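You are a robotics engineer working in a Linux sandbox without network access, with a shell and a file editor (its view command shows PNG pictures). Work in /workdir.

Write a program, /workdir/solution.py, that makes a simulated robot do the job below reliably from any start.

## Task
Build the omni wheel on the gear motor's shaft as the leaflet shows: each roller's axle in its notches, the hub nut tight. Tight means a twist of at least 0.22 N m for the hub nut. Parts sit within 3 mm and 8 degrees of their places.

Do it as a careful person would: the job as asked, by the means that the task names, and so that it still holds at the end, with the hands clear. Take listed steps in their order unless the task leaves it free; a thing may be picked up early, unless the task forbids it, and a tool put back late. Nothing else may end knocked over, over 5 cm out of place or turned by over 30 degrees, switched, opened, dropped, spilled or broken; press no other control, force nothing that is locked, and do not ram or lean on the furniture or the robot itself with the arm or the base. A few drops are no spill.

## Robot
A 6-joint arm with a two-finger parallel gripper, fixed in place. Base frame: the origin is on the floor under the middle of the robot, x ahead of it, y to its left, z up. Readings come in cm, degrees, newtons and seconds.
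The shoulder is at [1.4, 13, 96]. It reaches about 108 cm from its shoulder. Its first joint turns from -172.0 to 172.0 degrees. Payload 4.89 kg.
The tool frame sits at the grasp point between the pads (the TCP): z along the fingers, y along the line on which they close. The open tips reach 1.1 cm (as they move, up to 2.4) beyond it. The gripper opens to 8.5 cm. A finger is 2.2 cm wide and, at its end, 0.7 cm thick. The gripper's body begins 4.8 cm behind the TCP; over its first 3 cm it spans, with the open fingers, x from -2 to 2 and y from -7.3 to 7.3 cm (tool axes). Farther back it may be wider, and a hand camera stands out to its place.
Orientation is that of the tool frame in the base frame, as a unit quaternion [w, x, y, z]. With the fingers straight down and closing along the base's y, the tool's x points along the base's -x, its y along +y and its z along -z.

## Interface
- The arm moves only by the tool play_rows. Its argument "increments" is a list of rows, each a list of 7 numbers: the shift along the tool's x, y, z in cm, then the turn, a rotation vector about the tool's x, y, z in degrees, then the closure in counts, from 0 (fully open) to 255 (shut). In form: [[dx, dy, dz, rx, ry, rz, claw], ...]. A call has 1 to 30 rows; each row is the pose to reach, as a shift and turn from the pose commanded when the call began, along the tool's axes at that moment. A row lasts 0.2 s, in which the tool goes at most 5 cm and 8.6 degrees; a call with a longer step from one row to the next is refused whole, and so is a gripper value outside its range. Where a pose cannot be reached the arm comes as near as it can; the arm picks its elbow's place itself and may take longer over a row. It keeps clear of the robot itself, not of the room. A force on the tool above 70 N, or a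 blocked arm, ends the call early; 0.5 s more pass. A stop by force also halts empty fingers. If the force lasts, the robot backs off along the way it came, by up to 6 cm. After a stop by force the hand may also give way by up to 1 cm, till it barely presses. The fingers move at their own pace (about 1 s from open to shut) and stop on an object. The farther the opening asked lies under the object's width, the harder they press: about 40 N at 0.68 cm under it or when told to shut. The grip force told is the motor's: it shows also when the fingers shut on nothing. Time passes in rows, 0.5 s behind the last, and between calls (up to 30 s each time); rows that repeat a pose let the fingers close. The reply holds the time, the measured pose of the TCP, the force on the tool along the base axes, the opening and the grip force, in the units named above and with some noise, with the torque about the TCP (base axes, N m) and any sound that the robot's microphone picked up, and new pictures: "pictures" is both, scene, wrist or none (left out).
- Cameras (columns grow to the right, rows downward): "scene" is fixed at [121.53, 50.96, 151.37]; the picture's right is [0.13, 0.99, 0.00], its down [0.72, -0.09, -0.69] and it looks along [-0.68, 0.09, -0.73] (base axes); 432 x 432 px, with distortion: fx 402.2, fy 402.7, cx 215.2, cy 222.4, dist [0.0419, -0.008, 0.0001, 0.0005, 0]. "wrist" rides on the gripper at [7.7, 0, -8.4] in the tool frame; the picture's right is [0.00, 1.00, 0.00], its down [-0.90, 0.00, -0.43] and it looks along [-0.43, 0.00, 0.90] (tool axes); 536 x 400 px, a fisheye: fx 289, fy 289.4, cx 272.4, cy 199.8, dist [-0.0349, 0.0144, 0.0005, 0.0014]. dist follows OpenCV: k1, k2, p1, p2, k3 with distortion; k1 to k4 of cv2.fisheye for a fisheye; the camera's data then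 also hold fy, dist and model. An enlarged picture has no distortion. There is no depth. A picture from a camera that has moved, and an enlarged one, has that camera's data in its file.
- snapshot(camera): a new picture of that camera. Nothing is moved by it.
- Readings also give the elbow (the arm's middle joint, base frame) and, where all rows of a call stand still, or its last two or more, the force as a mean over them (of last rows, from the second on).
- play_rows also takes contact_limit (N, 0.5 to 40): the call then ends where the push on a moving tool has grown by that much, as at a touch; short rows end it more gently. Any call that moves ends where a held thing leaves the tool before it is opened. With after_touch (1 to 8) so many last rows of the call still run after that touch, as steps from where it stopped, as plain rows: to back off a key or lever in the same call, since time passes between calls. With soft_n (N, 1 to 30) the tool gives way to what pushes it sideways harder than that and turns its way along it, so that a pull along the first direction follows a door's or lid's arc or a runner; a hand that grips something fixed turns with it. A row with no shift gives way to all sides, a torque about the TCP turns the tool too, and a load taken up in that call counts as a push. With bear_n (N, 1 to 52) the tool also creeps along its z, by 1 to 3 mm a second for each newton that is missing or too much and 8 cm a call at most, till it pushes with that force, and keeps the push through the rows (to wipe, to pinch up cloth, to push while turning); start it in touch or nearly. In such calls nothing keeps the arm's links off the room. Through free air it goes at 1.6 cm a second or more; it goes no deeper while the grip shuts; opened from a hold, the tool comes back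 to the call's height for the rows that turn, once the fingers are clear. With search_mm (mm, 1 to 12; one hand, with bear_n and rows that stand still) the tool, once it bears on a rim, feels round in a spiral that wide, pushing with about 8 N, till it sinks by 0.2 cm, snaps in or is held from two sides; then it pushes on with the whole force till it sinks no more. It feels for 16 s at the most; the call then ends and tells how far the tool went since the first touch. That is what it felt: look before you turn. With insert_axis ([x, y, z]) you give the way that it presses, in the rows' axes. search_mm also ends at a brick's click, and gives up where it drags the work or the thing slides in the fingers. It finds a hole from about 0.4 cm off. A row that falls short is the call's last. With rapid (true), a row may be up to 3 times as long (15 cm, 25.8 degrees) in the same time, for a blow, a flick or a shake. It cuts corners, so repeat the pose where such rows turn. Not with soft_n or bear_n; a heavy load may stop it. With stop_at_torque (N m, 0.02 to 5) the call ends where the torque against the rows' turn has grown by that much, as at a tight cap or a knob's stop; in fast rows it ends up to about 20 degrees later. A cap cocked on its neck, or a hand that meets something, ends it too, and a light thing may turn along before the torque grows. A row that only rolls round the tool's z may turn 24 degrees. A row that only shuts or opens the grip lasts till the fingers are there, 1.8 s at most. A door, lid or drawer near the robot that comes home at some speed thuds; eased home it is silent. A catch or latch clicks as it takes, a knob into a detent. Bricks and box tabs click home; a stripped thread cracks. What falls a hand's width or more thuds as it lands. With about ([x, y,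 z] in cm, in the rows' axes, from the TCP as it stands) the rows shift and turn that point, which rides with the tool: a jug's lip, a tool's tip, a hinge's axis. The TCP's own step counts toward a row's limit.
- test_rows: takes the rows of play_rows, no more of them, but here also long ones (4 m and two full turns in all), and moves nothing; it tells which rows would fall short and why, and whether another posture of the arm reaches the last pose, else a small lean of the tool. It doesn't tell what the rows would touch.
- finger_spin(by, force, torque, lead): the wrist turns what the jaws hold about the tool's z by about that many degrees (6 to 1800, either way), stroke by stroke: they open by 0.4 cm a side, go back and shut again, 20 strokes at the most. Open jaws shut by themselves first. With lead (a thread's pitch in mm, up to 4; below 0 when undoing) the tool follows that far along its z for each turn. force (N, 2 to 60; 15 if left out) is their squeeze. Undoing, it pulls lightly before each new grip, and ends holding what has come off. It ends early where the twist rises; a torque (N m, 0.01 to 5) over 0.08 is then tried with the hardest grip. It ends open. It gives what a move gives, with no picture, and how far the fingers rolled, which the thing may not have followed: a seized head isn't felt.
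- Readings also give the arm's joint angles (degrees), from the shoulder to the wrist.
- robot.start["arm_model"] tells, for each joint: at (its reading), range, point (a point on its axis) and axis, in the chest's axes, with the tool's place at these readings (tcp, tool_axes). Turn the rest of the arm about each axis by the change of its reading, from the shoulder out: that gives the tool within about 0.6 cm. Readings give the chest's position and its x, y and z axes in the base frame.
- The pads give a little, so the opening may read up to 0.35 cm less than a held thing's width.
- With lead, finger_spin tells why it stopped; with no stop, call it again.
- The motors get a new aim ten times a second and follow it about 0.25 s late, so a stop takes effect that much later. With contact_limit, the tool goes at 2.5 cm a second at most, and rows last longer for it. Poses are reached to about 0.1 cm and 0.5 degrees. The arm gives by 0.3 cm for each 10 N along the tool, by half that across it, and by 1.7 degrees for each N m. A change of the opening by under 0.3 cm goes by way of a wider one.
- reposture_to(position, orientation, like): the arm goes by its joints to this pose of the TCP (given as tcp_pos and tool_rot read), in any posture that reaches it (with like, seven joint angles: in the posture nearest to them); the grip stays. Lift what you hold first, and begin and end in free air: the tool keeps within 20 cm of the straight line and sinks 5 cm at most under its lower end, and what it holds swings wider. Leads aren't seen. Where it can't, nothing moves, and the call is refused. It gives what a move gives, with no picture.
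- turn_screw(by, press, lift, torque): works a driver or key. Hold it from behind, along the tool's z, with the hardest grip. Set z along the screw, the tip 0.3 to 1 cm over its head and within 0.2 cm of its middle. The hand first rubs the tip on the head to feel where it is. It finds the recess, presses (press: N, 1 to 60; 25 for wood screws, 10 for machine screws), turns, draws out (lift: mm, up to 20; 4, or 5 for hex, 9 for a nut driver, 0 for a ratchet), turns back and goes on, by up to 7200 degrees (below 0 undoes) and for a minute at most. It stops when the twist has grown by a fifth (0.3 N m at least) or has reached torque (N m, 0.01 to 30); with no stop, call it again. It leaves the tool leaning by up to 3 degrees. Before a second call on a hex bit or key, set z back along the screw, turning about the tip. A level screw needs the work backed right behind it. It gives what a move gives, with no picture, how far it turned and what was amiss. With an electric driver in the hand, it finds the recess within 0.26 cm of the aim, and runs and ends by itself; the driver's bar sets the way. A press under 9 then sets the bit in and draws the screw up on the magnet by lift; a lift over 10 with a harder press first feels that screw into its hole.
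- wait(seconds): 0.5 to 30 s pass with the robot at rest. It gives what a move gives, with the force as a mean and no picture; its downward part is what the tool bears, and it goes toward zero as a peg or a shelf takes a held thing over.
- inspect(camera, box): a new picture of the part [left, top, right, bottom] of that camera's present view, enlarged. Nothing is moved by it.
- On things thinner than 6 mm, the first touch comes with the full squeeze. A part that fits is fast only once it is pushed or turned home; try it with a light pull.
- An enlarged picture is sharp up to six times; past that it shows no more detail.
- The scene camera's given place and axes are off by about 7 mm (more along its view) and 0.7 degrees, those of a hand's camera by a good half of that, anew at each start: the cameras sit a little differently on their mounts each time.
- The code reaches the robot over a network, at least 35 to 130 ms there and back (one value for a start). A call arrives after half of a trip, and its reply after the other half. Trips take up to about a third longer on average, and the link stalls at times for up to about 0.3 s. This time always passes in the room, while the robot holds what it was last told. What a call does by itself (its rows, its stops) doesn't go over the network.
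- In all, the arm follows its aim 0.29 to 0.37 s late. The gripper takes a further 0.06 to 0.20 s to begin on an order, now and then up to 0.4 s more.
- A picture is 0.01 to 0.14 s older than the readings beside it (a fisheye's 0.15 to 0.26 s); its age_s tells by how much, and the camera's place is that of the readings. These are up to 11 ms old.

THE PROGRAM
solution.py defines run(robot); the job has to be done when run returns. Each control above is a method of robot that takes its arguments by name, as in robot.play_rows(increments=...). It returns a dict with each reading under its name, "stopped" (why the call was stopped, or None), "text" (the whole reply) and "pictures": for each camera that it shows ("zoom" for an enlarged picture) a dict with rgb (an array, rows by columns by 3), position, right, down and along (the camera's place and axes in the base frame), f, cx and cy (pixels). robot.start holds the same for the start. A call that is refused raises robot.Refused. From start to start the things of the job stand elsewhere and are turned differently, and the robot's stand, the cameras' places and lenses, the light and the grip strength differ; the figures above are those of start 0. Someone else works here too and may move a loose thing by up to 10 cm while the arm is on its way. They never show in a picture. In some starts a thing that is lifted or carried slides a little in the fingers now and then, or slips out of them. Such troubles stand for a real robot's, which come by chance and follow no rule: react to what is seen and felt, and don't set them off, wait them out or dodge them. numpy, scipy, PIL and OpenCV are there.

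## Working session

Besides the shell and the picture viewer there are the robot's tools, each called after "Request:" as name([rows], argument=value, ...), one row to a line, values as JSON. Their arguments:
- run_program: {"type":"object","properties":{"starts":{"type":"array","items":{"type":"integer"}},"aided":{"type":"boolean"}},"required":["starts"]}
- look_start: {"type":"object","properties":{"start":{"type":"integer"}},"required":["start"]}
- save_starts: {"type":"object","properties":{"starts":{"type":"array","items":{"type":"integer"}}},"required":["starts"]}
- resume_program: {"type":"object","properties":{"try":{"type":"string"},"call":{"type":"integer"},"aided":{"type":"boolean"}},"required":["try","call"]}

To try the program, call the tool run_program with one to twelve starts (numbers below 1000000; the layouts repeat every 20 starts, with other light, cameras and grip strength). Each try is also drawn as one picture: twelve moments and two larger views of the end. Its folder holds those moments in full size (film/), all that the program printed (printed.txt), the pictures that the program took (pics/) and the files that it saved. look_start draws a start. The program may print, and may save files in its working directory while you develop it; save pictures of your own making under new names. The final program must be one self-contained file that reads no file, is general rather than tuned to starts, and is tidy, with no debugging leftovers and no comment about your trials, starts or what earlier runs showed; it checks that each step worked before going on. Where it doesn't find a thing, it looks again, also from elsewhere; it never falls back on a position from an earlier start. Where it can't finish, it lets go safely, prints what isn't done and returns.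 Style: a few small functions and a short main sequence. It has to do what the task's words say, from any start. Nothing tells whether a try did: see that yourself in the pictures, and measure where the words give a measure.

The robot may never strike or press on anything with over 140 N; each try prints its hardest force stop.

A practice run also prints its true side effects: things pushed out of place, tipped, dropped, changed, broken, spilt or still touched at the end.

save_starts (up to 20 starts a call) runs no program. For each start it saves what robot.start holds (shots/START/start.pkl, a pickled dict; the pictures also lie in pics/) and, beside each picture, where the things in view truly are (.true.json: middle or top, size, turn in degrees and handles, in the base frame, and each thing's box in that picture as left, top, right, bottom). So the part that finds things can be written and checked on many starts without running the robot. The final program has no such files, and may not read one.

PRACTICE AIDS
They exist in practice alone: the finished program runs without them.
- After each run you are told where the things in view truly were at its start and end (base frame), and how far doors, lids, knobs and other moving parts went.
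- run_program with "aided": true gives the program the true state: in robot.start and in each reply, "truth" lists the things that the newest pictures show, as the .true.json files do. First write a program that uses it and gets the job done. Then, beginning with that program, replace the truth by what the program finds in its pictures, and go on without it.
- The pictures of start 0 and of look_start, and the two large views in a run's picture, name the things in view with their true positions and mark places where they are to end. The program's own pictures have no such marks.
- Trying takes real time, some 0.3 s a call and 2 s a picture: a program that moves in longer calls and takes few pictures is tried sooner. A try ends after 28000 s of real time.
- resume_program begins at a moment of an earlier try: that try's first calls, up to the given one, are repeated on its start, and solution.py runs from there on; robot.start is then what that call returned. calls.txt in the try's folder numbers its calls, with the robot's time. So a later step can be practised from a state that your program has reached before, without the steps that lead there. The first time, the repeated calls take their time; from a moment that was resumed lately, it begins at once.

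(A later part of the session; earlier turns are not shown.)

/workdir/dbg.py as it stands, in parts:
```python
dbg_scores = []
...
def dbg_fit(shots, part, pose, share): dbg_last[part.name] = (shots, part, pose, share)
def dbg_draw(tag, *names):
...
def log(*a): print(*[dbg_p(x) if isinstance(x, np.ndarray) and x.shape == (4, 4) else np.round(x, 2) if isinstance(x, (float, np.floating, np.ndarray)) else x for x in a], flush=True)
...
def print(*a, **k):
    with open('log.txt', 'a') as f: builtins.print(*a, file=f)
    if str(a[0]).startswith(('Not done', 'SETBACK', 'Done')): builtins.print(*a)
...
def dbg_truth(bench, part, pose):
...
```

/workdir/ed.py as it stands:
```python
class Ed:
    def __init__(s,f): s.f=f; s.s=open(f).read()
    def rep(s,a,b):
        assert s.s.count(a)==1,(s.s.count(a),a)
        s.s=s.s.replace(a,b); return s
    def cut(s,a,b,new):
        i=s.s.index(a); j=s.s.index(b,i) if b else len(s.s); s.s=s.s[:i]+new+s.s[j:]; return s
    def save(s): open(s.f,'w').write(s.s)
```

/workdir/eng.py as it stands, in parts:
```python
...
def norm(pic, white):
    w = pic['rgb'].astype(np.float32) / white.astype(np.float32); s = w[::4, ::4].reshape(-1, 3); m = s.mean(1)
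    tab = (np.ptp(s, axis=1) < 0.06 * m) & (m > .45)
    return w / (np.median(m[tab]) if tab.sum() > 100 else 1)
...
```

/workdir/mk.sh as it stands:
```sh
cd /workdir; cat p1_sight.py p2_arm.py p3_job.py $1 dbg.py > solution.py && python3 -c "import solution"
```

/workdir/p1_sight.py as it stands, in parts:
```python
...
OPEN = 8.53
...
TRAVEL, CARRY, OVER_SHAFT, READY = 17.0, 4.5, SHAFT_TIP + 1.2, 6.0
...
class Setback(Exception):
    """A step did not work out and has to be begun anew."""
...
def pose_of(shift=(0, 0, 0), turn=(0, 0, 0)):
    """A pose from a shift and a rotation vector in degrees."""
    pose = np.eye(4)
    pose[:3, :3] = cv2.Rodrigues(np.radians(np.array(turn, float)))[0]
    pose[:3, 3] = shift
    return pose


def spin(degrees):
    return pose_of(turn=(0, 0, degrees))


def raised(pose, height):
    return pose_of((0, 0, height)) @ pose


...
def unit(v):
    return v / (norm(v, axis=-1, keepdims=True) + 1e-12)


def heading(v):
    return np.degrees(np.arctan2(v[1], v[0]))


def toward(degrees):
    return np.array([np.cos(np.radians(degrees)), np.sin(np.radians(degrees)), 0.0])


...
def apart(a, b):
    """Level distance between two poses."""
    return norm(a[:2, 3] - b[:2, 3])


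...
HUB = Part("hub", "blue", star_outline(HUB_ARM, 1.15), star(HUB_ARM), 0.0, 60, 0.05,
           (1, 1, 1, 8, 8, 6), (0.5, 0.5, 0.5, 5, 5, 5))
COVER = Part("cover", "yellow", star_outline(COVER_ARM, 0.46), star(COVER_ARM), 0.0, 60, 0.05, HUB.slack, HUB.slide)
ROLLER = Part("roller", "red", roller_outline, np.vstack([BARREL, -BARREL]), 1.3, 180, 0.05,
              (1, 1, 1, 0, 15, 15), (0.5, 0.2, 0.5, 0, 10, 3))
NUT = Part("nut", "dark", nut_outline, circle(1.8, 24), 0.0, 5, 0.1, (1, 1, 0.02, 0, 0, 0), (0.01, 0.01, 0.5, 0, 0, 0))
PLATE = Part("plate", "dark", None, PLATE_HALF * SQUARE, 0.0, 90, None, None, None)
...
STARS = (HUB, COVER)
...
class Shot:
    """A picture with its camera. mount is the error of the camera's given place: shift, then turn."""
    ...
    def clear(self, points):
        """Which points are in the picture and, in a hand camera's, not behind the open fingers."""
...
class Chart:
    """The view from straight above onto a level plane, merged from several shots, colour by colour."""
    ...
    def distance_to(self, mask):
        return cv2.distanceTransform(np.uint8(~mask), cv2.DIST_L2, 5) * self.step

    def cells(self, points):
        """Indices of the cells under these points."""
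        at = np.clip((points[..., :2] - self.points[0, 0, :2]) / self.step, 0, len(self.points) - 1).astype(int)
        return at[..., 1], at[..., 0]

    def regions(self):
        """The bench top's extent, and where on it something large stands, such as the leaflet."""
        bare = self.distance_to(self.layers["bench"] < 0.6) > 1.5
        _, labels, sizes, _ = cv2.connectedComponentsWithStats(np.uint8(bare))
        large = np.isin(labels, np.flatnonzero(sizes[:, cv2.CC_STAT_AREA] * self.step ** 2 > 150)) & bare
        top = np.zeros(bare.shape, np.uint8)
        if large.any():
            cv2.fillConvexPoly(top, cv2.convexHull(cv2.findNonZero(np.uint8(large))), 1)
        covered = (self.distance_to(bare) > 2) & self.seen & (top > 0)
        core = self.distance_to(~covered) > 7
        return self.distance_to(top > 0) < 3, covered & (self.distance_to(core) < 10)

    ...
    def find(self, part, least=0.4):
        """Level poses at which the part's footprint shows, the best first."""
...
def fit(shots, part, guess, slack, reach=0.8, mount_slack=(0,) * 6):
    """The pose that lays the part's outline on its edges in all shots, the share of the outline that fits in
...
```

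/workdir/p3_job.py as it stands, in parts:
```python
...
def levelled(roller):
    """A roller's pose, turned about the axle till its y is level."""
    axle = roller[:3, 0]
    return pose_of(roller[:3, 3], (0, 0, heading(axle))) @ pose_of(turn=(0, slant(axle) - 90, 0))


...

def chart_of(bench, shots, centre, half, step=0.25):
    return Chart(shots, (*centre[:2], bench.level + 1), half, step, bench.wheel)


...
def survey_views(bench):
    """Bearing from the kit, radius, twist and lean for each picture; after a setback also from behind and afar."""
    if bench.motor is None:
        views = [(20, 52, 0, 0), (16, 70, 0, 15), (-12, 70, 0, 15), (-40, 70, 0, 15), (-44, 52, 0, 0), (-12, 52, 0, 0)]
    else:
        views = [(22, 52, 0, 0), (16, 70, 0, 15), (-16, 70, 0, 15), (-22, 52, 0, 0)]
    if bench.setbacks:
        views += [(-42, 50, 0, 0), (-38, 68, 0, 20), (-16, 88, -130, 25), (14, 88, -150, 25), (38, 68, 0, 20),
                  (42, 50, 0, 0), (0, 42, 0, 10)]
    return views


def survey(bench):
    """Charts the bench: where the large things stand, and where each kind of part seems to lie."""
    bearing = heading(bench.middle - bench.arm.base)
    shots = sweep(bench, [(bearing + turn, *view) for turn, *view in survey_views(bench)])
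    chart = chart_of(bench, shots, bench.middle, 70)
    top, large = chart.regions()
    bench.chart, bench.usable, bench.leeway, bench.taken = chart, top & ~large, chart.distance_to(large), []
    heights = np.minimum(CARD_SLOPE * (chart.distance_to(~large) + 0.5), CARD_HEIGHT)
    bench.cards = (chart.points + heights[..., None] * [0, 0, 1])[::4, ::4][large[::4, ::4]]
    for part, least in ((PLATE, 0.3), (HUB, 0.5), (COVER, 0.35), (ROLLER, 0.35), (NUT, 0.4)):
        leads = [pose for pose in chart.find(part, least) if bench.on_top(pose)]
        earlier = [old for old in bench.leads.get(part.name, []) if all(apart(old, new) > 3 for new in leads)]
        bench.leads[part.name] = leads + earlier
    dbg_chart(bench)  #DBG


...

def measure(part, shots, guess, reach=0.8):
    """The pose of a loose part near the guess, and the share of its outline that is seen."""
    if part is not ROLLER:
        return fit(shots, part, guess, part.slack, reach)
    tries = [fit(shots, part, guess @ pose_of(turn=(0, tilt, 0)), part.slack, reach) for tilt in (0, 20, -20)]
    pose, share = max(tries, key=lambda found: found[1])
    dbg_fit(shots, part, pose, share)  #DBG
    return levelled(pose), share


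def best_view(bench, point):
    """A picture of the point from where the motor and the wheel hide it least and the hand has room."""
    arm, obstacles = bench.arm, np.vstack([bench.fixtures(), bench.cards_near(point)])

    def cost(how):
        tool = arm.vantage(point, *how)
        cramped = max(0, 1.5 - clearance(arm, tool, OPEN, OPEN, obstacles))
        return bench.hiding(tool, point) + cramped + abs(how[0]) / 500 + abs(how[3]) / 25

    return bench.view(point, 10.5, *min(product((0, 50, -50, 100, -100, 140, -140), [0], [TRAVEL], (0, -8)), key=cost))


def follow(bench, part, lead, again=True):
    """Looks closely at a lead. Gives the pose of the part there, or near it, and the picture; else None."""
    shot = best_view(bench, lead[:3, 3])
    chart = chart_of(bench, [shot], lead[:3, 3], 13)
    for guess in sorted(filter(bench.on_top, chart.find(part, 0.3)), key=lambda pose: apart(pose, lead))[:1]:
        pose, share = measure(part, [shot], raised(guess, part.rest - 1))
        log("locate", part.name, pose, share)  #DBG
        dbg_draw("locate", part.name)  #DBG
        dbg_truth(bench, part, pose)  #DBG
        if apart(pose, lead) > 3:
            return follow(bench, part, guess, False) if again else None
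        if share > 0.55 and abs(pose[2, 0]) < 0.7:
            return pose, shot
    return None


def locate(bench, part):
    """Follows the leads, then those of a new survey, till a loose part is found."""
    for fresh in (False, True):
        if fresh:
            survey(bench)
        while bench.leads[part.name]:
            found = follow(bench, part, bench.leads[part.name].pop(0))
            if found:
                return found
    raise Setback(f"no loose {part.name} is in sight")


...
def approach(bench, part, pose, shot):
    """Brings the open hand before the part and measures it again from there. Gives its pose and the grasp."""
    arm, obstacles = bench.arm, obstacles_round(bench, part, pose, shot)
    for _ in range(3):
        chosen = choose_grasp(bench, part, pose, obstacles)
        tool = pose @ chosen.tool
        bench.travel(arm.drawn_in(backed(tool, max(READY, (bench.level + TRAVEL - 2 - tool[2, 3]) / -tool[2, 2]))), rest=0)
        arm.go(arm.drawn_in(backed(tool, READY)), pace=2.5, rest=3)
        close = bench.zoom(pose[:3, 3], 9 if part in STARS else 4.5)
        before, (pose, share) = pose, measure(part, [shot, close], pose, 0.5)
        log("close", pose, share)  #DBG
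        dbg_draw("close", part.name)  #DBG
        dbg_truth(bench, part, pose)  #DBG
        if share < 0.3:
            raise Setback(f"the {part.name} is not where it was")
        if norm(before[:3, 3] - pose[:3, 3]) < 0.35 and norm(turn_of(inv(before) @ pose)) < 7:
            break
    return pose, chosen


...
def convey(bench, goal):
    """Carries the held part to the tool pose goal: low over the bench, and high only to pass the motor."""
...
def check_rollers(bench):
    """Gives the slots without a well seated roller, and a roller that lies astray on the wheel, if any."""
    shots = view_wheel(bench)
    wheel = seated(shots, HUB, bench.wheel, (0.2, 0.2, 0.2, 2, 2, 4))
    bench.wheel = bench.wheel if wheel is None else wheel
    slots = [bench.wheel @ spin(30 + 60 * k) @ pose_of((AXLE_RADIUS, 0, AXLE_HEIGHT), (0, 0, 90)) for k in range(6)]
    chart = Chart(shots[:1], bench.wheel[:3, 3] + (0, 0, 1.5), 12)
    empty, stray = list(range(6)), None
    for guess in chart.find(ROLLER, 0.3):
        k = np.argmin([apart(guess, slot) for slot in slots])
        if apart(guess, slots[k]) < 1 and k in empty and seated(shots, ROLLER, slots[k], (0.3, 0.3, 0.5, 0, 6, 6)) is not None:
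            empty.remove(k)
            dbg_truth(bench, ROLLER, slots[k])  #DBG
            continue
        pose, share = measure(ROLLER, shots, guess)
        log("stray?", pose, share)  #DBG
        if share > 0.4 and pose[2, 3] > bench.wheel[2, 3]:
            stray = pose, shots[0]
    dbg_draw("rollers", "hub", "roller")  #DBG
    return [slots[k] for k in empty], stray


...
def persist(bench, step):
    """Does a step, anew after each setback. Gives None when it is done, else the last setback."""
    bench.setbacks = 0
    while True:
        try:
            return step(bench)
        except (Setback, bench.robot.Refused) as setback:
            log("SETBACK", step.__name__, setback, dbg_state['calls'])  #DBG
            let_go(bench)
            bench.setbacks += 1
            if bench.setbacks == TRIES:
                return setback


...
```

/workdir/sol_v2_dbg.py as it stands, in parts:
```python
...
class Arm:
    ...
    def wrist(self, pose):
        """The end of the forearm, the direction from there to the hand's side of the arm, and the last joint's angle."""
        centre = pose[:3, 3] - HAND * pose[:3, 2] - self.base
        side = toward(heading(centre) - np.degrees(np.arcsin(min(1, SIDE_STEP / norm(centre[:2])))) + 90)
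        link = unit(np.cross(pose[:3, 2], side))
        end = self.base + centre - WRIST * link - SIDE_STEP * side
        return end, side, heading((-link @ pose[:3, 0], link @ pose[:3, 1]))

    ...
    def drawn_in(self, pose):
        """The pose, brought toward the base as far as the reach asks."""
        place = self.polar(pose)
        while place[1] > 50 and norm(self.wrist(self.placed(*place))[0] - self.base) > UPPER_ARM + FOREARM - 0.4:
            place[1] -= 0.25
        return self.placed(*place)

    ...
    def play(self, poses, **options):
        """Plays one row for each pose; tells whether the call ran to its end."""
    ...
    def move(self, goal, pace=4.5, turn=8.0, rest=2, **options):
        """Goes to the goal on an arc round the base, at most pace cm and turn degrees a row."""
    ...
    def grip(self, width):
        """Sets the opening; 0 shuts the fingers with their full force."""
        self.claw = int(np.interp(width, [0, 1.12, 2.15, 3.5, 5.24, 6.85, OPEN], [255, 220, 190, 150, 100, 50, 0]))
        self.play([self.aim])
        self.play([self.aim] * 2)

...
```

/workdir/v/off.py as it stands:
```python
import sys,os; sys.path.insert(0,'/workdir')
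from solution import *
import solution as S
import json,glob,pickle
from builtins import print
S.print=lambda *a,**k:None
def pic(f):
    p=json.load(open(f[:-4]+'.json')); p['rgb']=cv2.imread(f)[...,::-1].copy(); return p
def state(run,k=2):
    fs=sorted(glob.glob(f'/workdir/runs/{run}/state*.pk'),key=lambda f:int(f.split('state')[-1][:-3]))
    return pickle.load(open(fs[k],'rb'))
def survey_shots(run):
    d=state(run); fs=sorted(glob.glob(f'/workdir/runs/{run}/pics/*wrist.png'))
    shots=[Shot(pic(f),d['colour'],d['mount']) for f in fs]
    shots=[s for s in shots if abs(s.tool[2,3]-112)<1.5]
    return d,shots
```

View /workdir/v/m.png

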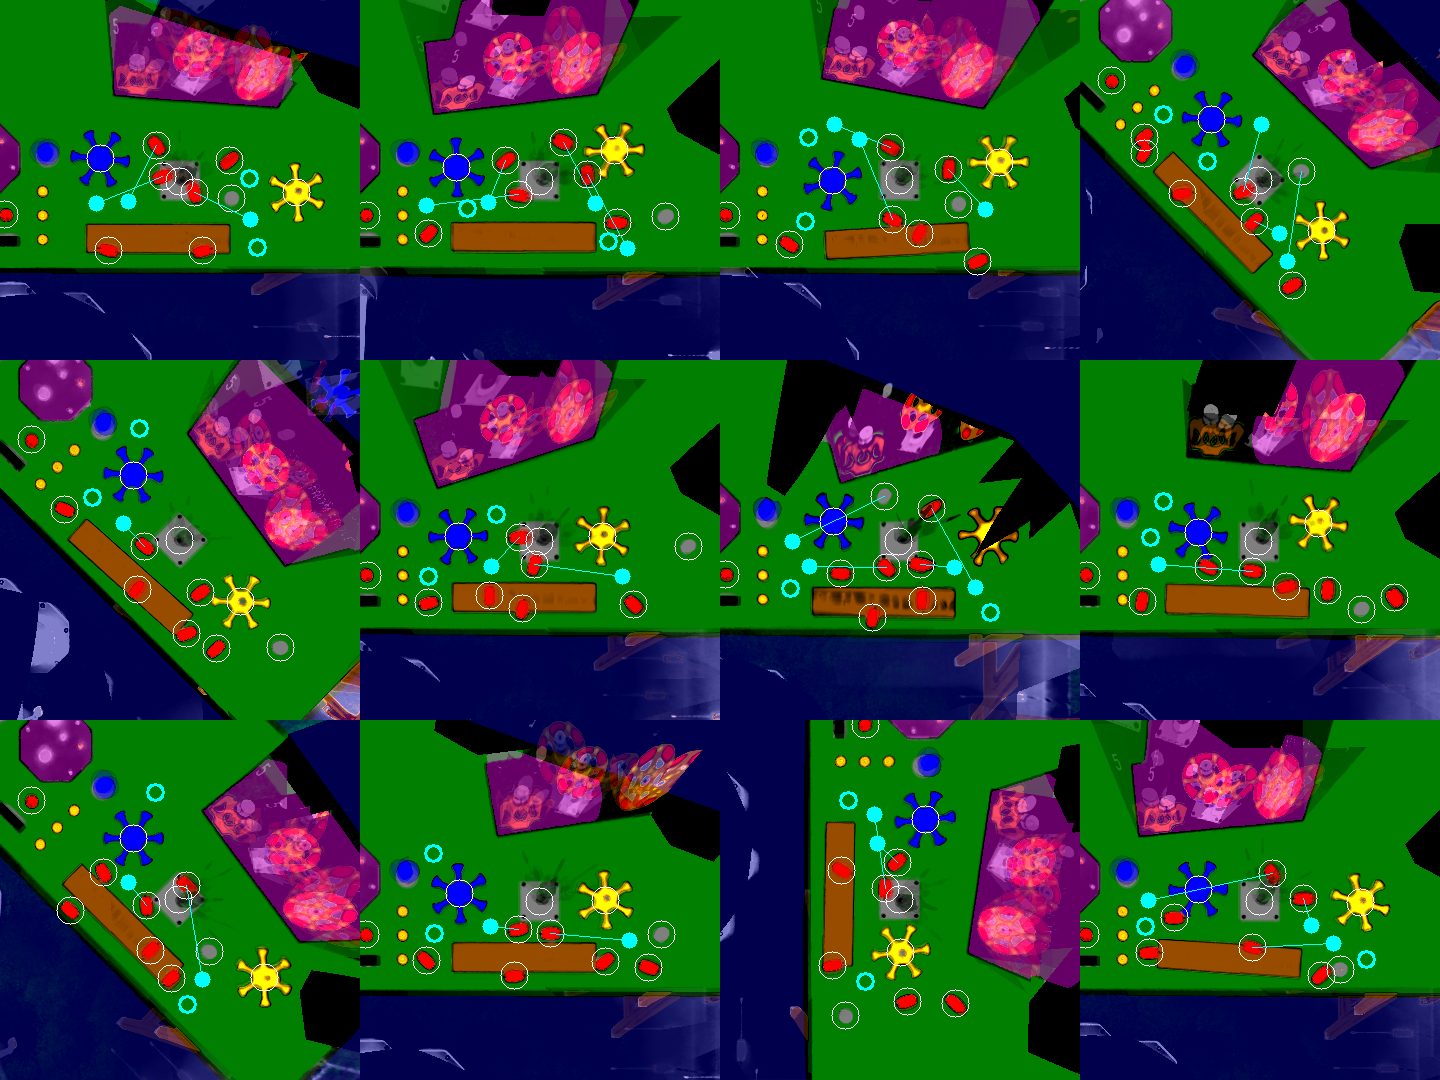

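```bash
cd /workdir && python3 - <<'EOF'
from ed import Ed
e=Ed('p3_job.py')
e.rep('(16, 70, 0, 15), (-12, 70, 0, 15), (-40, 70, 0, 15)','(16, 70, 0, 24), (-12, 70, 0, 24), (-40, 70, 0, 24)').rep('(16, 70, 0, 15), (-16, 70, 0, 15)','(16, 70, 0, 24), (-16, 70, 0, 24)').save()
e=Ed('p1_sight.py')
e.rep('''        covered = (self.distance_to(bare) > 2) & self.seen & (top > 0)
        core = self.distance_to(~covered) > 7
''','''        covered = (self.distance_to(bare) > 2) & self.seen
        core = (self.distance_to(~covered) > 7) & (self.distance_to(top == 0) > 3)
''').save()
EOF
sh mk.sh; cat > v/w3.py <<'EOF'
from off import *
def leafcheck(run,fin,skip=0):
    """shift of the leaflet between the first survey and the reported final pose"""
    d,shots=survey_shots(run); c=Chart(shots[skip:skip+6],(*fin[:2],74.2),50,0.25); B=c.layers['bench']; best=(-9,)
    u=np.linspace(-20.5,20.5,42); v=np.linspace(.5,5,6)
    ins=np.array([(x,-9.75+.6) for x in u]+[(s*20.4,-9.75+y) for s in(-1,1) for y in v for _ in range(2)])
    out=np.array([(x,-9.75-.6) for x in u]+[(s*21.6,-9.75+y*.3) for s in(-1,1) for y in v for _ in range(2)])
    for a in np.arange(-10,10.1,1):
        R=spin(fin[2]+a)[:2,:2]; I,O=ins@R.T+fin[:2],out@R.T+fin[:2]
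        dx,dy=np.meshgrid(np.arange(-14,14,.25),np.arange(-8,8,.25)); D=np.dstack([dx,dy])[:,:,None]@R.T
        sc=B[c.cells(O+D)].mean(-1)-B[c.cells(I+D)].mean(-1)-1e-3*np.hypot(dx,dy)-1e-3*abs(a); k=np.unravel_index(sc.argmax(),sc.shape)
        best=max(best,(sc[k],dx[k],dy[k],a))
    return 'score %.2f along %.1f across %.1f turn %.0f'%best
if __name__=='__main__':
    for s,f in {2:(47.8,91,-4),4:(45.8,90.2,7),9:(50.5,87.9,-10),10:(78.1,60.8,-54),11:(56.3,93.8,20),12:(55.4,96.1,16),14:(56.3,100.6,-5),15:(110.3,14,-53),16:(51.4,100.6,9),18:(106.3,-7.5,-98),19:(37.3,94.3,6)}.items():
        print(s,leafcheck(f'015_start{s}',np.array(f,float),6*(s==12)))
EOF
cd v; python3 w3.py
```

```text
2 score 0.95 along 0.5 across 0.2 turn 0
4 score 0.93 along 0.5 across 0.2 turn 0
9 score 0.92 along 0.2 across 0.5 turn -1
10 score 0.95 along 0.2 across 0.2 turn 0
11 score 0.91 along -12.2 across 0.8 turn -2
12 score 0.86 along 0.8 across 0.5 turn 0
14 score 0.96 along 0.0 across 0.0 turn 0
15 score 0.93 along 0.5 across 0.5 turn -1
16 score 0.78 along 0.0 across 0.2 turn 0
18 score 0.95 along -0.2 across 0.2 turn 0
19 score 0.94 along 0.2 across 0.2 turn 0
```

```bash
cd /workdir && cat > x4.py <<'EOF'

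_insert, drops = insert, {}
def insert(bench, seat, hover, force):
    arm, part = bench.arm, bench.held
    rng = drops.setdefault('rng', np.random.default_rng(int(abs(bench.motor[0, 3] * 1000)) % 1000))
    n = drops[part.name] = drops.get(part.name, 0) + 1
    if n in ((2, 5, 8) if part is ROLLER else (1,)):
        high = bench.level + OVER_SHAFT + part.rest - seat[2, 3]
        off = toward(rng.uniform(0, 360)) * rng.choice([0, 1, 2.5, 5])
        up = rng.choice([hover, high]) if part is ROLLER and norm(off) < 2 else high
        convey(bench, pose_of(off) @ raised(seat, up) @ inv(bench.hold))
        print('SETBACK (test) dropping', part.name, 'off %.1f up %.1f radius %.1f' % (norm(off), up, apart(pose_of(off) @ seat, bench.motor)))
        arm.grip(min(OPEN, arm.width + 2.5)); arm.grip(0)
        raise Setback('test drop')
    _insert(bench, seat, hover, force)
EOF
sed -i 's/"SETBACK", step.__name__, setback, /"SETBACK", step.__name__, str(setback).replace("the arm was stopped: stopped in ", "")[:48], /' p3_job.py; sh mk.sh x4.py
```

```text
(no output)
```

Request:
run_program(starts=[31,26,32,38], aided=true)

```text
start 31: the program ran to its end; ended at 780 s after 452 calls; force stops 0; side effects: none; picture: runs/017_start31/film.png
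truly, at the start (base frame, cm): notched hub middle [32.4, 62.7, 75.5], turned 92.0 degrees; hub cover middle [68.8, 63.1, 74.9], turned -64.0 degrees; roller middle [25.0, 45.9, 75.3], turned -74.0 degrees; roller middle [40.0, 47.5, 76.1], turned 0.0 degrees; roller middle [47.5, 62.1, 75.8], turned -93.0 degrees; roller middle [51.3, 55.3, 75.5], turned -15.0 degrees; roller middle [76.1, 45.5, 75.3], turned 43.0 degrees; roller middle [48.1, 44.2, 76.1], turned 167.0 degrees; hub nut middle [90.1, 60.3, 74.8], turned 158.0 degrees; camera mast middle [-3.2, 47.3, 79.9], turned 0.0 degrees; stereo camera middle [8.5, 46.3, 75.3], turned 0.0 degrees; stop cap middle [9.5, 52.8, 75.2], turned 0.0 degrees; antenna middle [-8.5, 47.3, 79.2], turned -90.0 degrees; thumb nut middle [18.5, 46.8, 74.8], turned -90.0 degrees; thumb nut middle [18.5, 52.8, 74.8], turned -90.0 degrees; thumb nut middle [18.5, 58.8, 74.8], turned -90.0 degrees
truly, at the end (base frame, cm): notched hub middle [42.7, 53.0, 75.7], turned -179.0 degrees; hub cover middle [68.8, 63.1, 74.9], turned -64.0 degrees; roller middle [25.0, 45.9, 75.3], turned -74.0 degrees; roller middle [40.0, 47.5, 76.1], turned 0.0 degrees; roller middle [24.9, 52.4, 75.3], turned -81.0 degrees; roller middle [39.4, 55.2, 75.4], turned -9.0 degrees; roller middle [76.1, 45.5, 75.3], turned 43.0 degrees; roller middle [48.1, 44.2, 76.1], turned 167.0 degrees; hub nut middle [90.1, 60.3, 74.8], turned 158.0 degrees
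SETBACK (test) dropping hub off 1.0 up 5.7 radius 1.0
SETBACK mount_hub test drop 107
SETBACK mount_hub no loose hub is in sight 140
SETBACK mount_hub no loose hub is in sight 201
SETBACK mount_hub no loose hub is in sight 262
SETBACK mount_hub no loose hub is in sight 323
SETBACK mount_hub no loose hub is in sight 384
SETBACK mount_hub no loose hub is in sight 445
Not done: put the hub on the shaft, lay the six rollers in their notches, put the cover on, screw the nut tight. The trouble: no loose hub is in sight.

start 26: the program ran to its end; ended at 1157 s after 732 calls; force stops 0; side effects: none; picture: runs/017_start26/film.png
truly, at the start (base frame, cm): notched hub middle [69.1, 28.5, 75.5], turned 86.0 degrees; hub cover middle [97.2, 0.6, 74.9], turned -177.0 degrees; roller middle [52.0, 23.9, 75.3], turned -49.0 degrees; roller middle [76.6, 10.3, 75.9], turned -60.0 degrees; roller middle [52.1, 19.9, 75.3], turned -29.0 degrees; roller middle [61.1, 9.7, 76.2], turned -81.0 degrees; roller middle [79.4, 2.7, 75.5], turned 134.0 degrees; roller middle [88.9, -13.2, 75.3], turned -57.0 degrees; hub nut middle [91.5, 15.4, 74.8], turned 102.0 degrees; thumb nut middle [46.2, 27.1, 74.8], turned -135.0 degrees; thumb nut middle [50.4, 31.3, 74.8], turned -135.0 degrees; stereo camera middle [38.7, 33.8, 75.3], turned -45.0 degrees; camera mast middle [31.2, 42.8, 79.9], turned -45.0 degrees; stop cap middle [44.1, 37.7, 75.2], turned -45.0 degrees; thumb nut middle [54.7, 35.6, 74.8], turned -135.0 degrees; laser scanner middle [61.7, 41.2, 75.9], turned -45.0 degrees
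truly, at the end (base frame, cm): notched hub middle [81.2, 13.3, 83.1], turned 75.0 degrees; hub cover middle [81.1, 0.0, 75.5], turned 136.0 degrees; roller middle [85.5, 9.1, 82.4], turned -45.0 degrees; roller middle [76.9, 17.6, 82.4], turned -45.0 degrees; roller middle [75.4, 11.8, 82.4], turned -165.0 degrees; roller middle [82.7, 19.1, 82.4], turned -105.0 degrees; roller middle [86.9, 14.9, 82.4], turned 15.0 degrees; roller middle [79.6, 7.5, 82.4], turned 75.0 degrees; hub nut middle [81.6, 26.8, 74.8], turned 107.0 degrees; roller board middle [69.5, 5.0, 74.5], turned -45.0 degrees; leaflet middle [100.9, 37.2, 87.3], turned -43.0 degrees
SETBACK (test) dropping hub off 0.0 up 5.7 radius 0.0
SETBACK mount_hub test drop 125
SETBACK (test) dropping roller off 5.0 up 6.1 radius 3.7
SETBACK mount_rollers test drop 240
SETBACK (test) dropping roller off 0.0 up 6.1 radius 6.0
SETBACK mount_rollers test drop 355
SETBACK (test) dropping roller off 0.0 up 2.6 radius 6.0
SETBACK mount_rollers test drop 465
SETBACK (test) dropping cover off 5.0 up 4.5 radius 5.0
SETBACK mount_cover test drop 547
SETBACK mount_cover the fingers missed the cover 595
SETBACK mount_cover the fingers missed the cover 621
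SETBACK mount_cover the fingers missed the cover 647
SETBACK mount_cover the fingers missed the cover 673
SETBACK mount_cover the fingers missed the cover 699
SETBACK mount_cover the fingers missed the cover 725
Not done: put the cover on, screw the nut tight. The trouble: the fingers missed the cover.

start 32: the program ran to its end; ended at 1196 s after 663 calls; force stops 0; side effects: none; picture: runs/017_start32/film.png
truly, at the start (base frame, cm): notched hub middle [36.4, 71.5, 75.5], turned 86.0 degrees; hub cover middle [75.9, 68.4, 74.9], turned 94.0 degrees; roller middle [60.1, 74.0, 75.3], turned 125.0 degrees; roller middle [37.9, 58.2, 75.3], turned -95.0 degrees; roller middle [49.3, 59.5, 75.3], turned 48.0 degrees; roller middle [57.5, 60.3, 75.3], turned -103.0 degrees; roller middle [57.9, 51.2, 76.1], turned 0.0 degrees; roller middle [45.8, 47.1, 76.0], turned 179.0 degrees; hub nut middle [49.0, 77.7, 74.8], turned -86.0 degrees; thumb nut middle [18.5, 51.8, 74.8], turned -90.0 degrees; roller board middle [48.9, 51.3, 74.5], turned 0.0 degrees; thumb nut middle [18.5, 57.8, 74.8], turned -90.0 degrees; thumb nut middle [18.5, 63.8, 74.8], turned -90.0 degrees; stereo camera middle [8.5, 51.3, 75.3], turned 0.0 degrees; stop cap middle [9.5, 57.8, 75.2], turned 0.0 degrees; laser scanner middle [19.5, 72.8, 75.9], turned 0.0 degrees
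truly, at the end (base frame, cm): notched hub middle [53.0, 66.8, 83.1], turned 60.0 degrees; hub cover middle [53.0, 66.8, 83.7], turned 120.0 degrees; roller middle [56.0, 61.6, 82.4], turned 120.0 degrees; roller middle [50.0, 72.0, 82.4], turned -60.0 degrees; roller middle [47.0, 66.8, 82.4], turned -180.0 degrees; roller middle [59.0, 66.8, 82.4], turned 0.0 degrees; roller middle [50.1, 61.6, 82.4], turned -120.0 degrees; roller middle [56.0, 72.0, 82.4], turned -120.0 degrees; hub nut middle [53.0, 66.8, 85.5], turned 157.0 degrees; roller board middle [48.9, 51.3, 74.5], turned 0.0 degrees; leaflet middle [55.4, 96.1, 87.3], turned 16.0 degrees; laser scanner middle [19.5, 72.8, 75.9], turned 0.0 degrees
SETBACK clear_motor the roller is not where it was 66
SETBACK (test) dropping hub off 0.0 up 5.7 radius 0.0
SETBACK mount_hub test drop 212
SETBACK (test) dropping roller off 0.0 up 2.6 radius 6.0
SETBACK mount_rollers test drop 329
SETBACK (test) dropping roller off 5.0 up 6.2 radius 1.0
SETBACK mount_rollers test drop 420
SETBACK (test) dropping cover off 0.0 up 4.5 radius 0.0
SETBACK mount_cover test drop 533
SETBACK (test) dropping nut off 0.0 up 1.9 radius 0.0
SETBACK mount_nut test drop 620
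Done: the wheel is built and its nut is tight.

start 38: the program ran to its end; ended at 788 s after 448 calls; force stops 0; side effects: none; picture: runs/017_start38/film.png
truly, at the start (base frame, cm): notched hub middle [83.1, 7.0, 75.5], turned 155.0 degrees; hub cover middle [77.2, -26.4, 74.9], turned -83.0 degrees; roller middle [75.7, -3.7, 75.4], turned -47.0 degrees; roller middle [61.7, -5.7, 76.1], turned -121.0 degrees; roller middle [72.6, -10.1, 75.9], turned 177.0 degrees; roller middle [90.3, -39.0, 75.3], turned -135.0 degrees; roller middle [78.2, -38.4, 75.3], turned -71.0 degrees; roller middle [59.5, -29.4, 76.1], turned 99.0 degrees; hub nut middle [63.1, -42.2, 74.8], turned -154.0 degrees; thumb nut middle [61.8, 21.5, 74.8], turned 180.0 degrees; camera mast middle [62.3, 43.2, 79.9], turned -90.0 degrees; stereo camera middle [61.3, 31.5, 75.3], turned -90.0 degrees; thumb nut middle [67.8, 21.5, 74.8], turned 180.0 degrees; stop cap middle [67.8, 30.5, 75.2], turned -90.0 degrees; thumb nut middle [73.8, 21.5, 74.8], turned 180.0 degrees
truly, at the end (base frame, cm): notched hub middle [59.4, -16.2, 76.5], turned 33.0 degrees; hub cover middle [77.2, -26.4, 74.9], turned -83.0 degrees; roller middle [71.3, 1.0, 75.3], turned -43.0 degrees; roller middle [61.7, -5.7, 76.1], turned -121.0 degrees; roller middle [70.4, 8.2, 75.3], turned -168.0 degrees; roller middle [90.3, -39.0, 75.3], turned -135.0 degrees; roller middle [78.2, -38.4, 75.3], turned -71.0 degrees; roller middle [59.5, -29.4, 76.1], turned 99.0 degrees; hub nut middle [63.1, -42.2, 74.8], turned -154.0 degrees
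SETBACK (test) dropping hub off 1.0 up 5.7 radius 1.0
SETBACK mount_hub test drop 103
SETBACK mount_hub no loose hub is in sight 136
SETBACK mount_hub no loose hub is in sight 197
SETBACK mount_hub no loose hub is in sight 258
SETBACK mount_hub no loose hub is in sight 319
SETBACK mount_hub no loose hub is in sight 380
SETBACK mount_hub no loose hub is in sight 441
Not done: put the hub on the shaft, lay the six rollers in their notches, put the cover on, screw the nut tight. The trouble: no loose hub is in sight.
```

```bash
cd /workdir; python3 - <<'EOF'
import cv2,glob,numpy as np
ims=[]
for r,k in (('017_start31',-7),('017_start38',-7)):
    fs=sorted(glob.glob(f'runs/{r}/pics/*wrist.png'),key=lambda f:int(f.split('/')[-1].split('_')[0]))
    ims.append(cv2.imread(fs[-1])); ims.append(cv2.imread(fs[-8]))
for t in ('locate','close'):
    im=cv2.imread(sorted(glob.glob(f'runs/017_start26/dbg/*{t}.jpg'))[-1])[:,-536:]; ims.append(cv2.copyMakeBorder(cv2.resize(im,(400,400)),0,0,0,136,0))
cv2.imwrite('v/m.png',np.vstack([np.hstack(ims[0:6:2]),np.hstack(ims[1:6:2])]))
EOF
tail -12 runs/017_start26/log.txt | cut -c1-140; grep -h -B1 'left the tool' runs/015_*/log.txt | grep 't=' | cut -c1-150
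```

```text
      truth err [ 0.05  0.05 -0.02] yaw 0.0 tilt 15
seated? roller [-0.06 0.06 -0.01 | 0.0 0.3 0.0] 0.97
      truth err [ 0.    0.   -0.01] yaw 0.0 tilt 165
locate cover [81.34 -0.12 75.91 | 47.7 15.0 0.7] 1.0
      truth err [0.31 0.26 1.33] yaw -0.3 tilt 165
grasp 0.98 [-0.24 -0.06 3.11 | 15.0 -10.0 0.0] 5.7 1.52
close [81.31 -0.12 75.94 | 47.7 15.1 0.6] 1.0
      truth err [0.29 0.26 1.36] yaw -0.3 tilt 165
   t=1145 [81.81, 0.24, 78.92] ['contact_limit'] stopped:  F [-0.6, 0.4, 0.5] miss [-0.02 -0.04 0.08 | -0.2 -0.0 -0.2]
gripped 0.03 [-0.03 -0.04 0.08 | -0.2 -0.0 -0.2]
SETBACK mount_cover the fingers missed the cover 725
Not done: put the cover on, screw the nut tight. The trouble: the fingers missed the cover.
   t=91 [] stopped: row 1: the held thing left the tool; the c F [-0.5, -0.5, -0.5] miss [-11.97 -13.96 -0.08 | 11.8 2.9 0.1]
   t=365 [] stopped: row 2: the held thing left the tool; the c F [-0.8, 0.2, 0.2] miss [8.57 -3.36 0.10 | -0.3 -0.6 -0.7]
   t=489 [] stopped: row 1: the held thing left the tool; the c F [0.7, -0.8, 1.0] miss [8.22 4.40 0.04 | 136.2 2.0 -0.4]
   t=622 [] stopped: row 4: the held thing left the tool; the c F [-1.3, -0.3, -0.2] miss [-0.05 -0.09 -0.02 | -0.1 -0.1 -0.2]
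```

View /workdir/v/m.png

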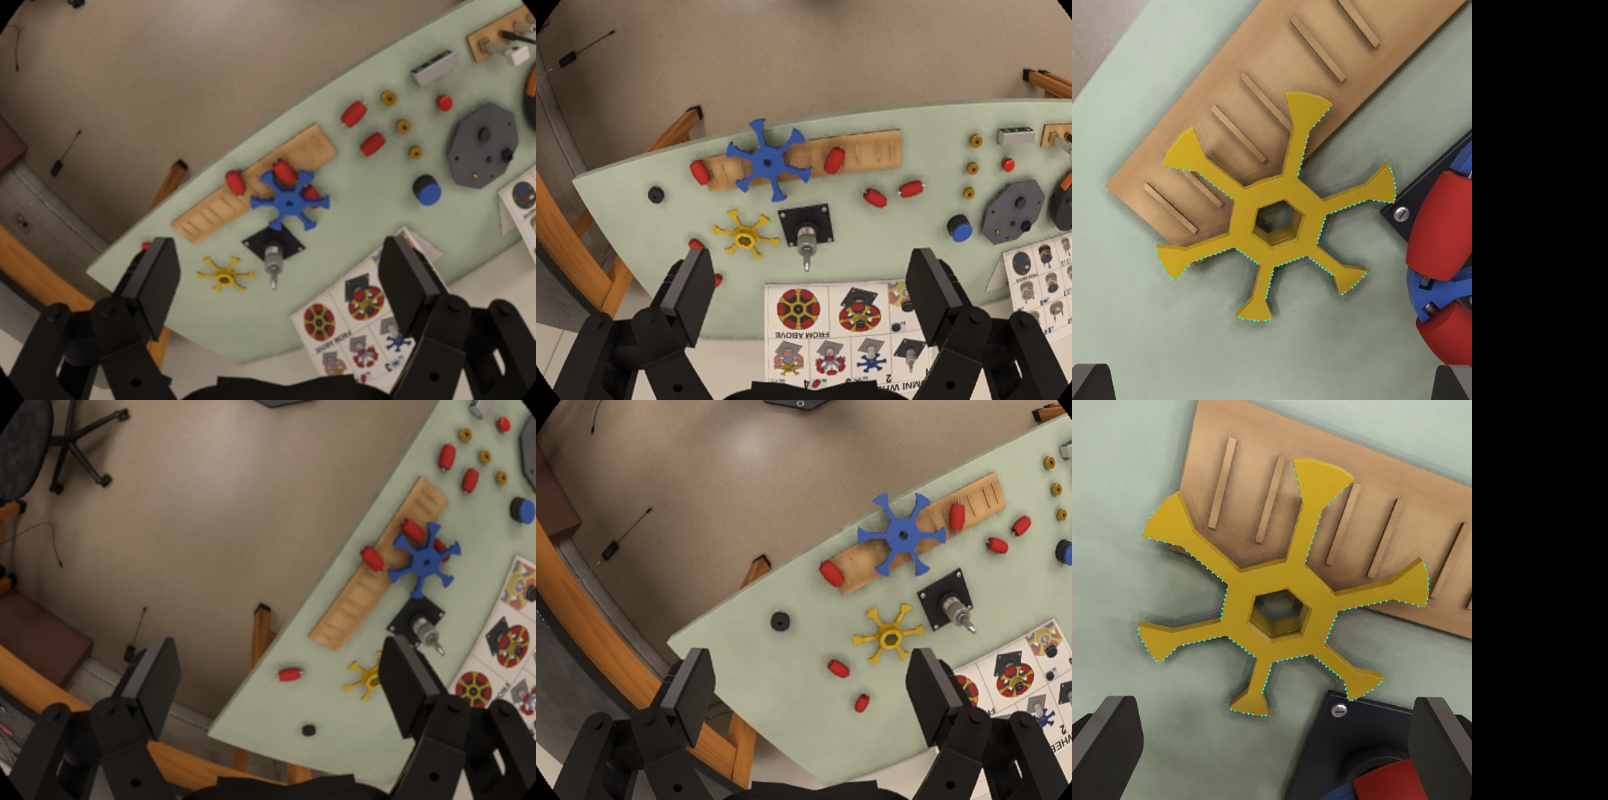

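```bash
cd /workdir && python3 - <<'EOF'
import glob,re
for f in sorted(glob.glob('runs/01[457]_*/log.txt')):
    L=open(f).read().split('\n'); calls=[l.split() for l in open(f.replace('log.txt','calls.txt'))]
    for i,l in enumerate(L):
        if l.startswith('SETBACK') and 'left the tool' in l:
            n=int(l.split()[-1]); j=max(k for k in range(i) if L[k].startswith('gripped'))
            print(f,l[8:22],l[-60:-50]); print('   ',L[j-1][:12],[x[:46] for x in L[j+1:i] if 'truth' not in x][:5]); print('    ',[(c[1],c[3][:4]) for c in calls[n-7:n]], L[i-1][-50:])
EOF
```

```text
runs/014_start8/log.txt clear_motor th left the t
       t=72 ['co ['   t=78 [] stopped: row 8: the held thing left']
     [('68.2', 'play'), ('69.5', 'play'), ('71.9', 'play'), ('73.4', 'play'), ('74.4', 'play'), ('75.8', 'play'), ('77.9', 'play')] 0.3, 1.0] miss [-0.43 -3.99 -0.14 | 1.8 -2.1 -0.0]
runs/015_start15/log.txt clear_motor th left the t
       t=84 ['co ['   t=91 [] stopped: row 1: the held thing left']
     [('83.6', 'play'), ('85.0', 'play'), ('86.2', 'play'), ('87.7', 'play'), ('88.7', 'play'), ('90.1', 'play'), ('90.9', 'play')] 5, -0.5] miss [-11.97 -13.96 -0.08 | 11.8 2.9 0.1]
runs/015_start15/log.txt mount_rollers  eft the to
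       t=357 ['c ['   t=365 [] stopped: row 2: the held thing lef']
     [('357.0', 'play'), ('358.4', 'play'), ('359.5', 'play'), ('361.1', 'play'), ('362.5', 'play'), ('363.9', 'play'), ('364.8', 'play')]  0.2, 0.2] miss [8.57 -3.36 0.10 | -0.3 -0.6 -0.7]
runs/015_start2/log.txt mount_rollers  eft the to
       t=481 ['c ['   t=489 [] stopped: row 1: the held thing lef']
     [('481.3', 'play'), ('482.7', 'play'), ('483.9', 'play'), ('485.5', 'play'), ('486.9', 'play'), ('488.3', 'play'), ('489.1', 'play')]  -0.8, 1.0] miss [8.22 4.40 0.04 | 136.2 2.0 -0.4]
runs/015_start6/log.txt mount_cover th eft the to
       t=616 ['c ['   t=622 [] stopped: row 4: the held thing lef']
     [('610.8', 'play'), ('611.9', 'play'), ('613.3', 'play'), ('615.9', 'play'), ('618.2', 'play'), ('619.3', 'play'), ('621.6', 'play')] 3, -0.2] miss [-0.05 -0.09 -0.02 | -0.1 -0.1 -0.2]
```

```bash
cd /workdir; cat > v/w4.py <<'EOF'
from off import *
for run,part in (('017_start31',HUB),('017_start38',HUB),('017_start26',COVER)):
    d=state(run); fs=sorted(glob.glob(f'/workdir/runs/{run}/pics/*wrist.png'),key=lambda f:int(f.split('/')[-1].split('_')[0]))
    shots=[Shot(pic(f),d['colour'],d['mount']) for f in fs[-11:]]
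    for name,ss in (('base',shots[:4]),('all',shots)):
        for h in (1,3):
            c=Chart(ss,(*d['motor'][:2,3],74+h),70); S.dbg_scores.clear()
            r=c.find(part,0.15); print(run,name,h,[(np.round(p[:2,3]).tolist(),s) for p,s in zip(r,S.dbg_scores)][:5])
EOF
cd v; python3 w4.py
```

```text
017_start31 base 1 [([43.0, 54.0], 0.57), ([20.0, 69.0], 0.3)]
017_start31 base 3 [([43.0, 53.0], 0.72), ([20.0, 68.0], 0.31)]
017_start31 all 1 [([43.0, 54.0], 0.47), ([20.0, 69.0], 0.29)]
017_start31 all 3 [([43.0, 53.0], 0.68), ([20.0, 68.0], 0.31)]
017_start38 base 1 [([60.0, -16.0], 0.43), ([84.0, 21.0], 0.31)]
017_start38 base 3 [([60.0, -16.0], 0.74), ([83.0, 20.0], 0.3)]
017_start38 all 1 [([60.0, -16.0], 0.38), ([84.0, 21.0], 0.25)]
017_start38 all 3 [([60.0, -16.0], 0.73), ([83.0, 20.0], 0.29)]
017_start26 base 1 [([82.0, -0.0], 0.5)]
017_start26 base 3 [([81.0, -0.0], 0.49)]
017_start26 all 1 [([82.0, -0.0], 0.42)]
017_start26 all 3 [([81.0, -0.0], 0.43)]
```

```bash
cd /workdir && cat > v/edit4.py <<'EOF'
import sys; sys.path.insert(0,'/workdir')
from ed import Ed
e=Ed('p1_sight.py')
e.rep('0.1, (1, 1, 0.02, 0, 0, 0), (0.01','0.1, (1, 1, 1, 0, 0, 0), (0.01').save()
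e=Ed('p3_job.py')
e.rep('''def chart_of(bench, shots, centre, half, step=0.25):
    return Chart(shots, (*centre[:2], bench.level + 1), half, step, bench.wheel)''','''def chart_of(bench, shots, centre, half, step=0.25, height=1):
    return Chart(shots, (*centre[:2], bench.level + height), half, step, bench.wheel)''')
e.rep('((PLATE, 0.3), (HUB, 0.5), (COVER, 0.35), (ROLLER, 0.35), (NUT, 0.4))','((PLATE, 0.3), (HUB, 0.33), (COVER, 0.3), (ROLLER, 0.35), (NUT, 0.35))')
e.cut('def measure(','def best_view(','''def measure(bench, part, shots, guesses, reach=0.8):
    """The pose of a loose part, from the guess that fits best, and the share of its outline that is seen."""
    if part is ROLLER:
        guesses = [guess @ pose_of(turn=(0, tilt, 0)) for guess in guesses for tilt in (0, 20, -20)]
    pose, share = max((fit(shots, part, guess, part.slack, reach) for guess in guesses), key=lambda found: found[1])
    if part is NUT and abs(pose[2, 3] - bench.level) < 0.35:
        pose, share = fit(shots, part, raised(pose, bench.level - pose[2, 3]), (1, 1, 0, 0, 0, 0), reach)
    dbg_fit(shots, part, pose, share)  #DBG
    return levelled(pose) if part is ROLLER else pose, share


''')
e.cut('    shot = best_view(bench, lead[:3, 3])','def locate(','''    shot, guesses = best_view(bench, lead[:3, 3]), []
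    for height in (1, 3) if part in STARS else (1,):
        found = filter(bench.on_top, chart_of(bench, [shot], lead[:3, 3], 13, height=height).find(part, 0.3))
        guesses += [raised(pose, part.rest - 1) for pose in sorted(found, key=lambda pose: apart(pose, lead))[:1]]
    if not guesses:
        return None
    pose, share = measure(bench, part, [shot], guesses)
    log("locate", part.name, pose, share)  #DBG
    dbg_draw("locate", part.name)  #DBG
    dbg_truth(bench, part, pose)  #DBG
    if apart(pose, lead) > 3:
        return follow(bench, part, guesses[0], False) if again else None
    return (pose, shot) if share > 0.55 and abs(pose[2, 0]) < 0.7 else None


''')
e.rep('measure(part, [shot, close], pose, 0.5)','measure(bench, part, [shot, close], [pose], 0.5)')
e.rep('measure(ROLLER, shots, guess)','measure(bench, ROLLER, shots, [guess])')
e.save()
EOF
python3 v/edit4.py; cat > x5.py <<'EOF'

_convey, drops = convey, {}
def convey(bench, goal):
    arm, part = bench.arm, bench.held
    rng = drops.setdefault('rng', np.random.default_rng(int(abs(bench.motor[0, 3] * 1000)) % 1000))
    n = drops[part.name] = drops.get(part.name, 0) + 1
    now = arm.aim @ bench.hold
    if n in ((2, 6, 9) if part is ROLLER else (1,)) and now[2, 3] < bench.level + 7.5:
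        gap = apart(now, bench.motor); way = np.r_[unit(bench.motor[:2, 3] - now[:2, 3]), 0]
        least = (2.2 if bench.wheel is None else 7.4) + abs(part.footprint).max() + 3
        off = way * max(0, gap - least) * rng.choice([.5, 1, 1]) + toward(heading(arm.base - now[:3, 3])) * (6 if part in STARS else 0)
        arm.move(arm.drawn_in(pose_of(off) @ arm.aim), pace=3, rest=0)
        arm.claw = 0; arm.play([pose_of(way * 1.5 * k) @ arm.aim for k in (1, 2)])
        print('SETBACK (test) dropping', part.name, 'radius %.1f' % apart(arm.aim @ bench.hold, bench.motor))
        arm.grip(0)
        raise Setback('test drop')
    _convey(bench, goal)
EOF
sh mk.sh x5.py
```

```text
(no output)
```

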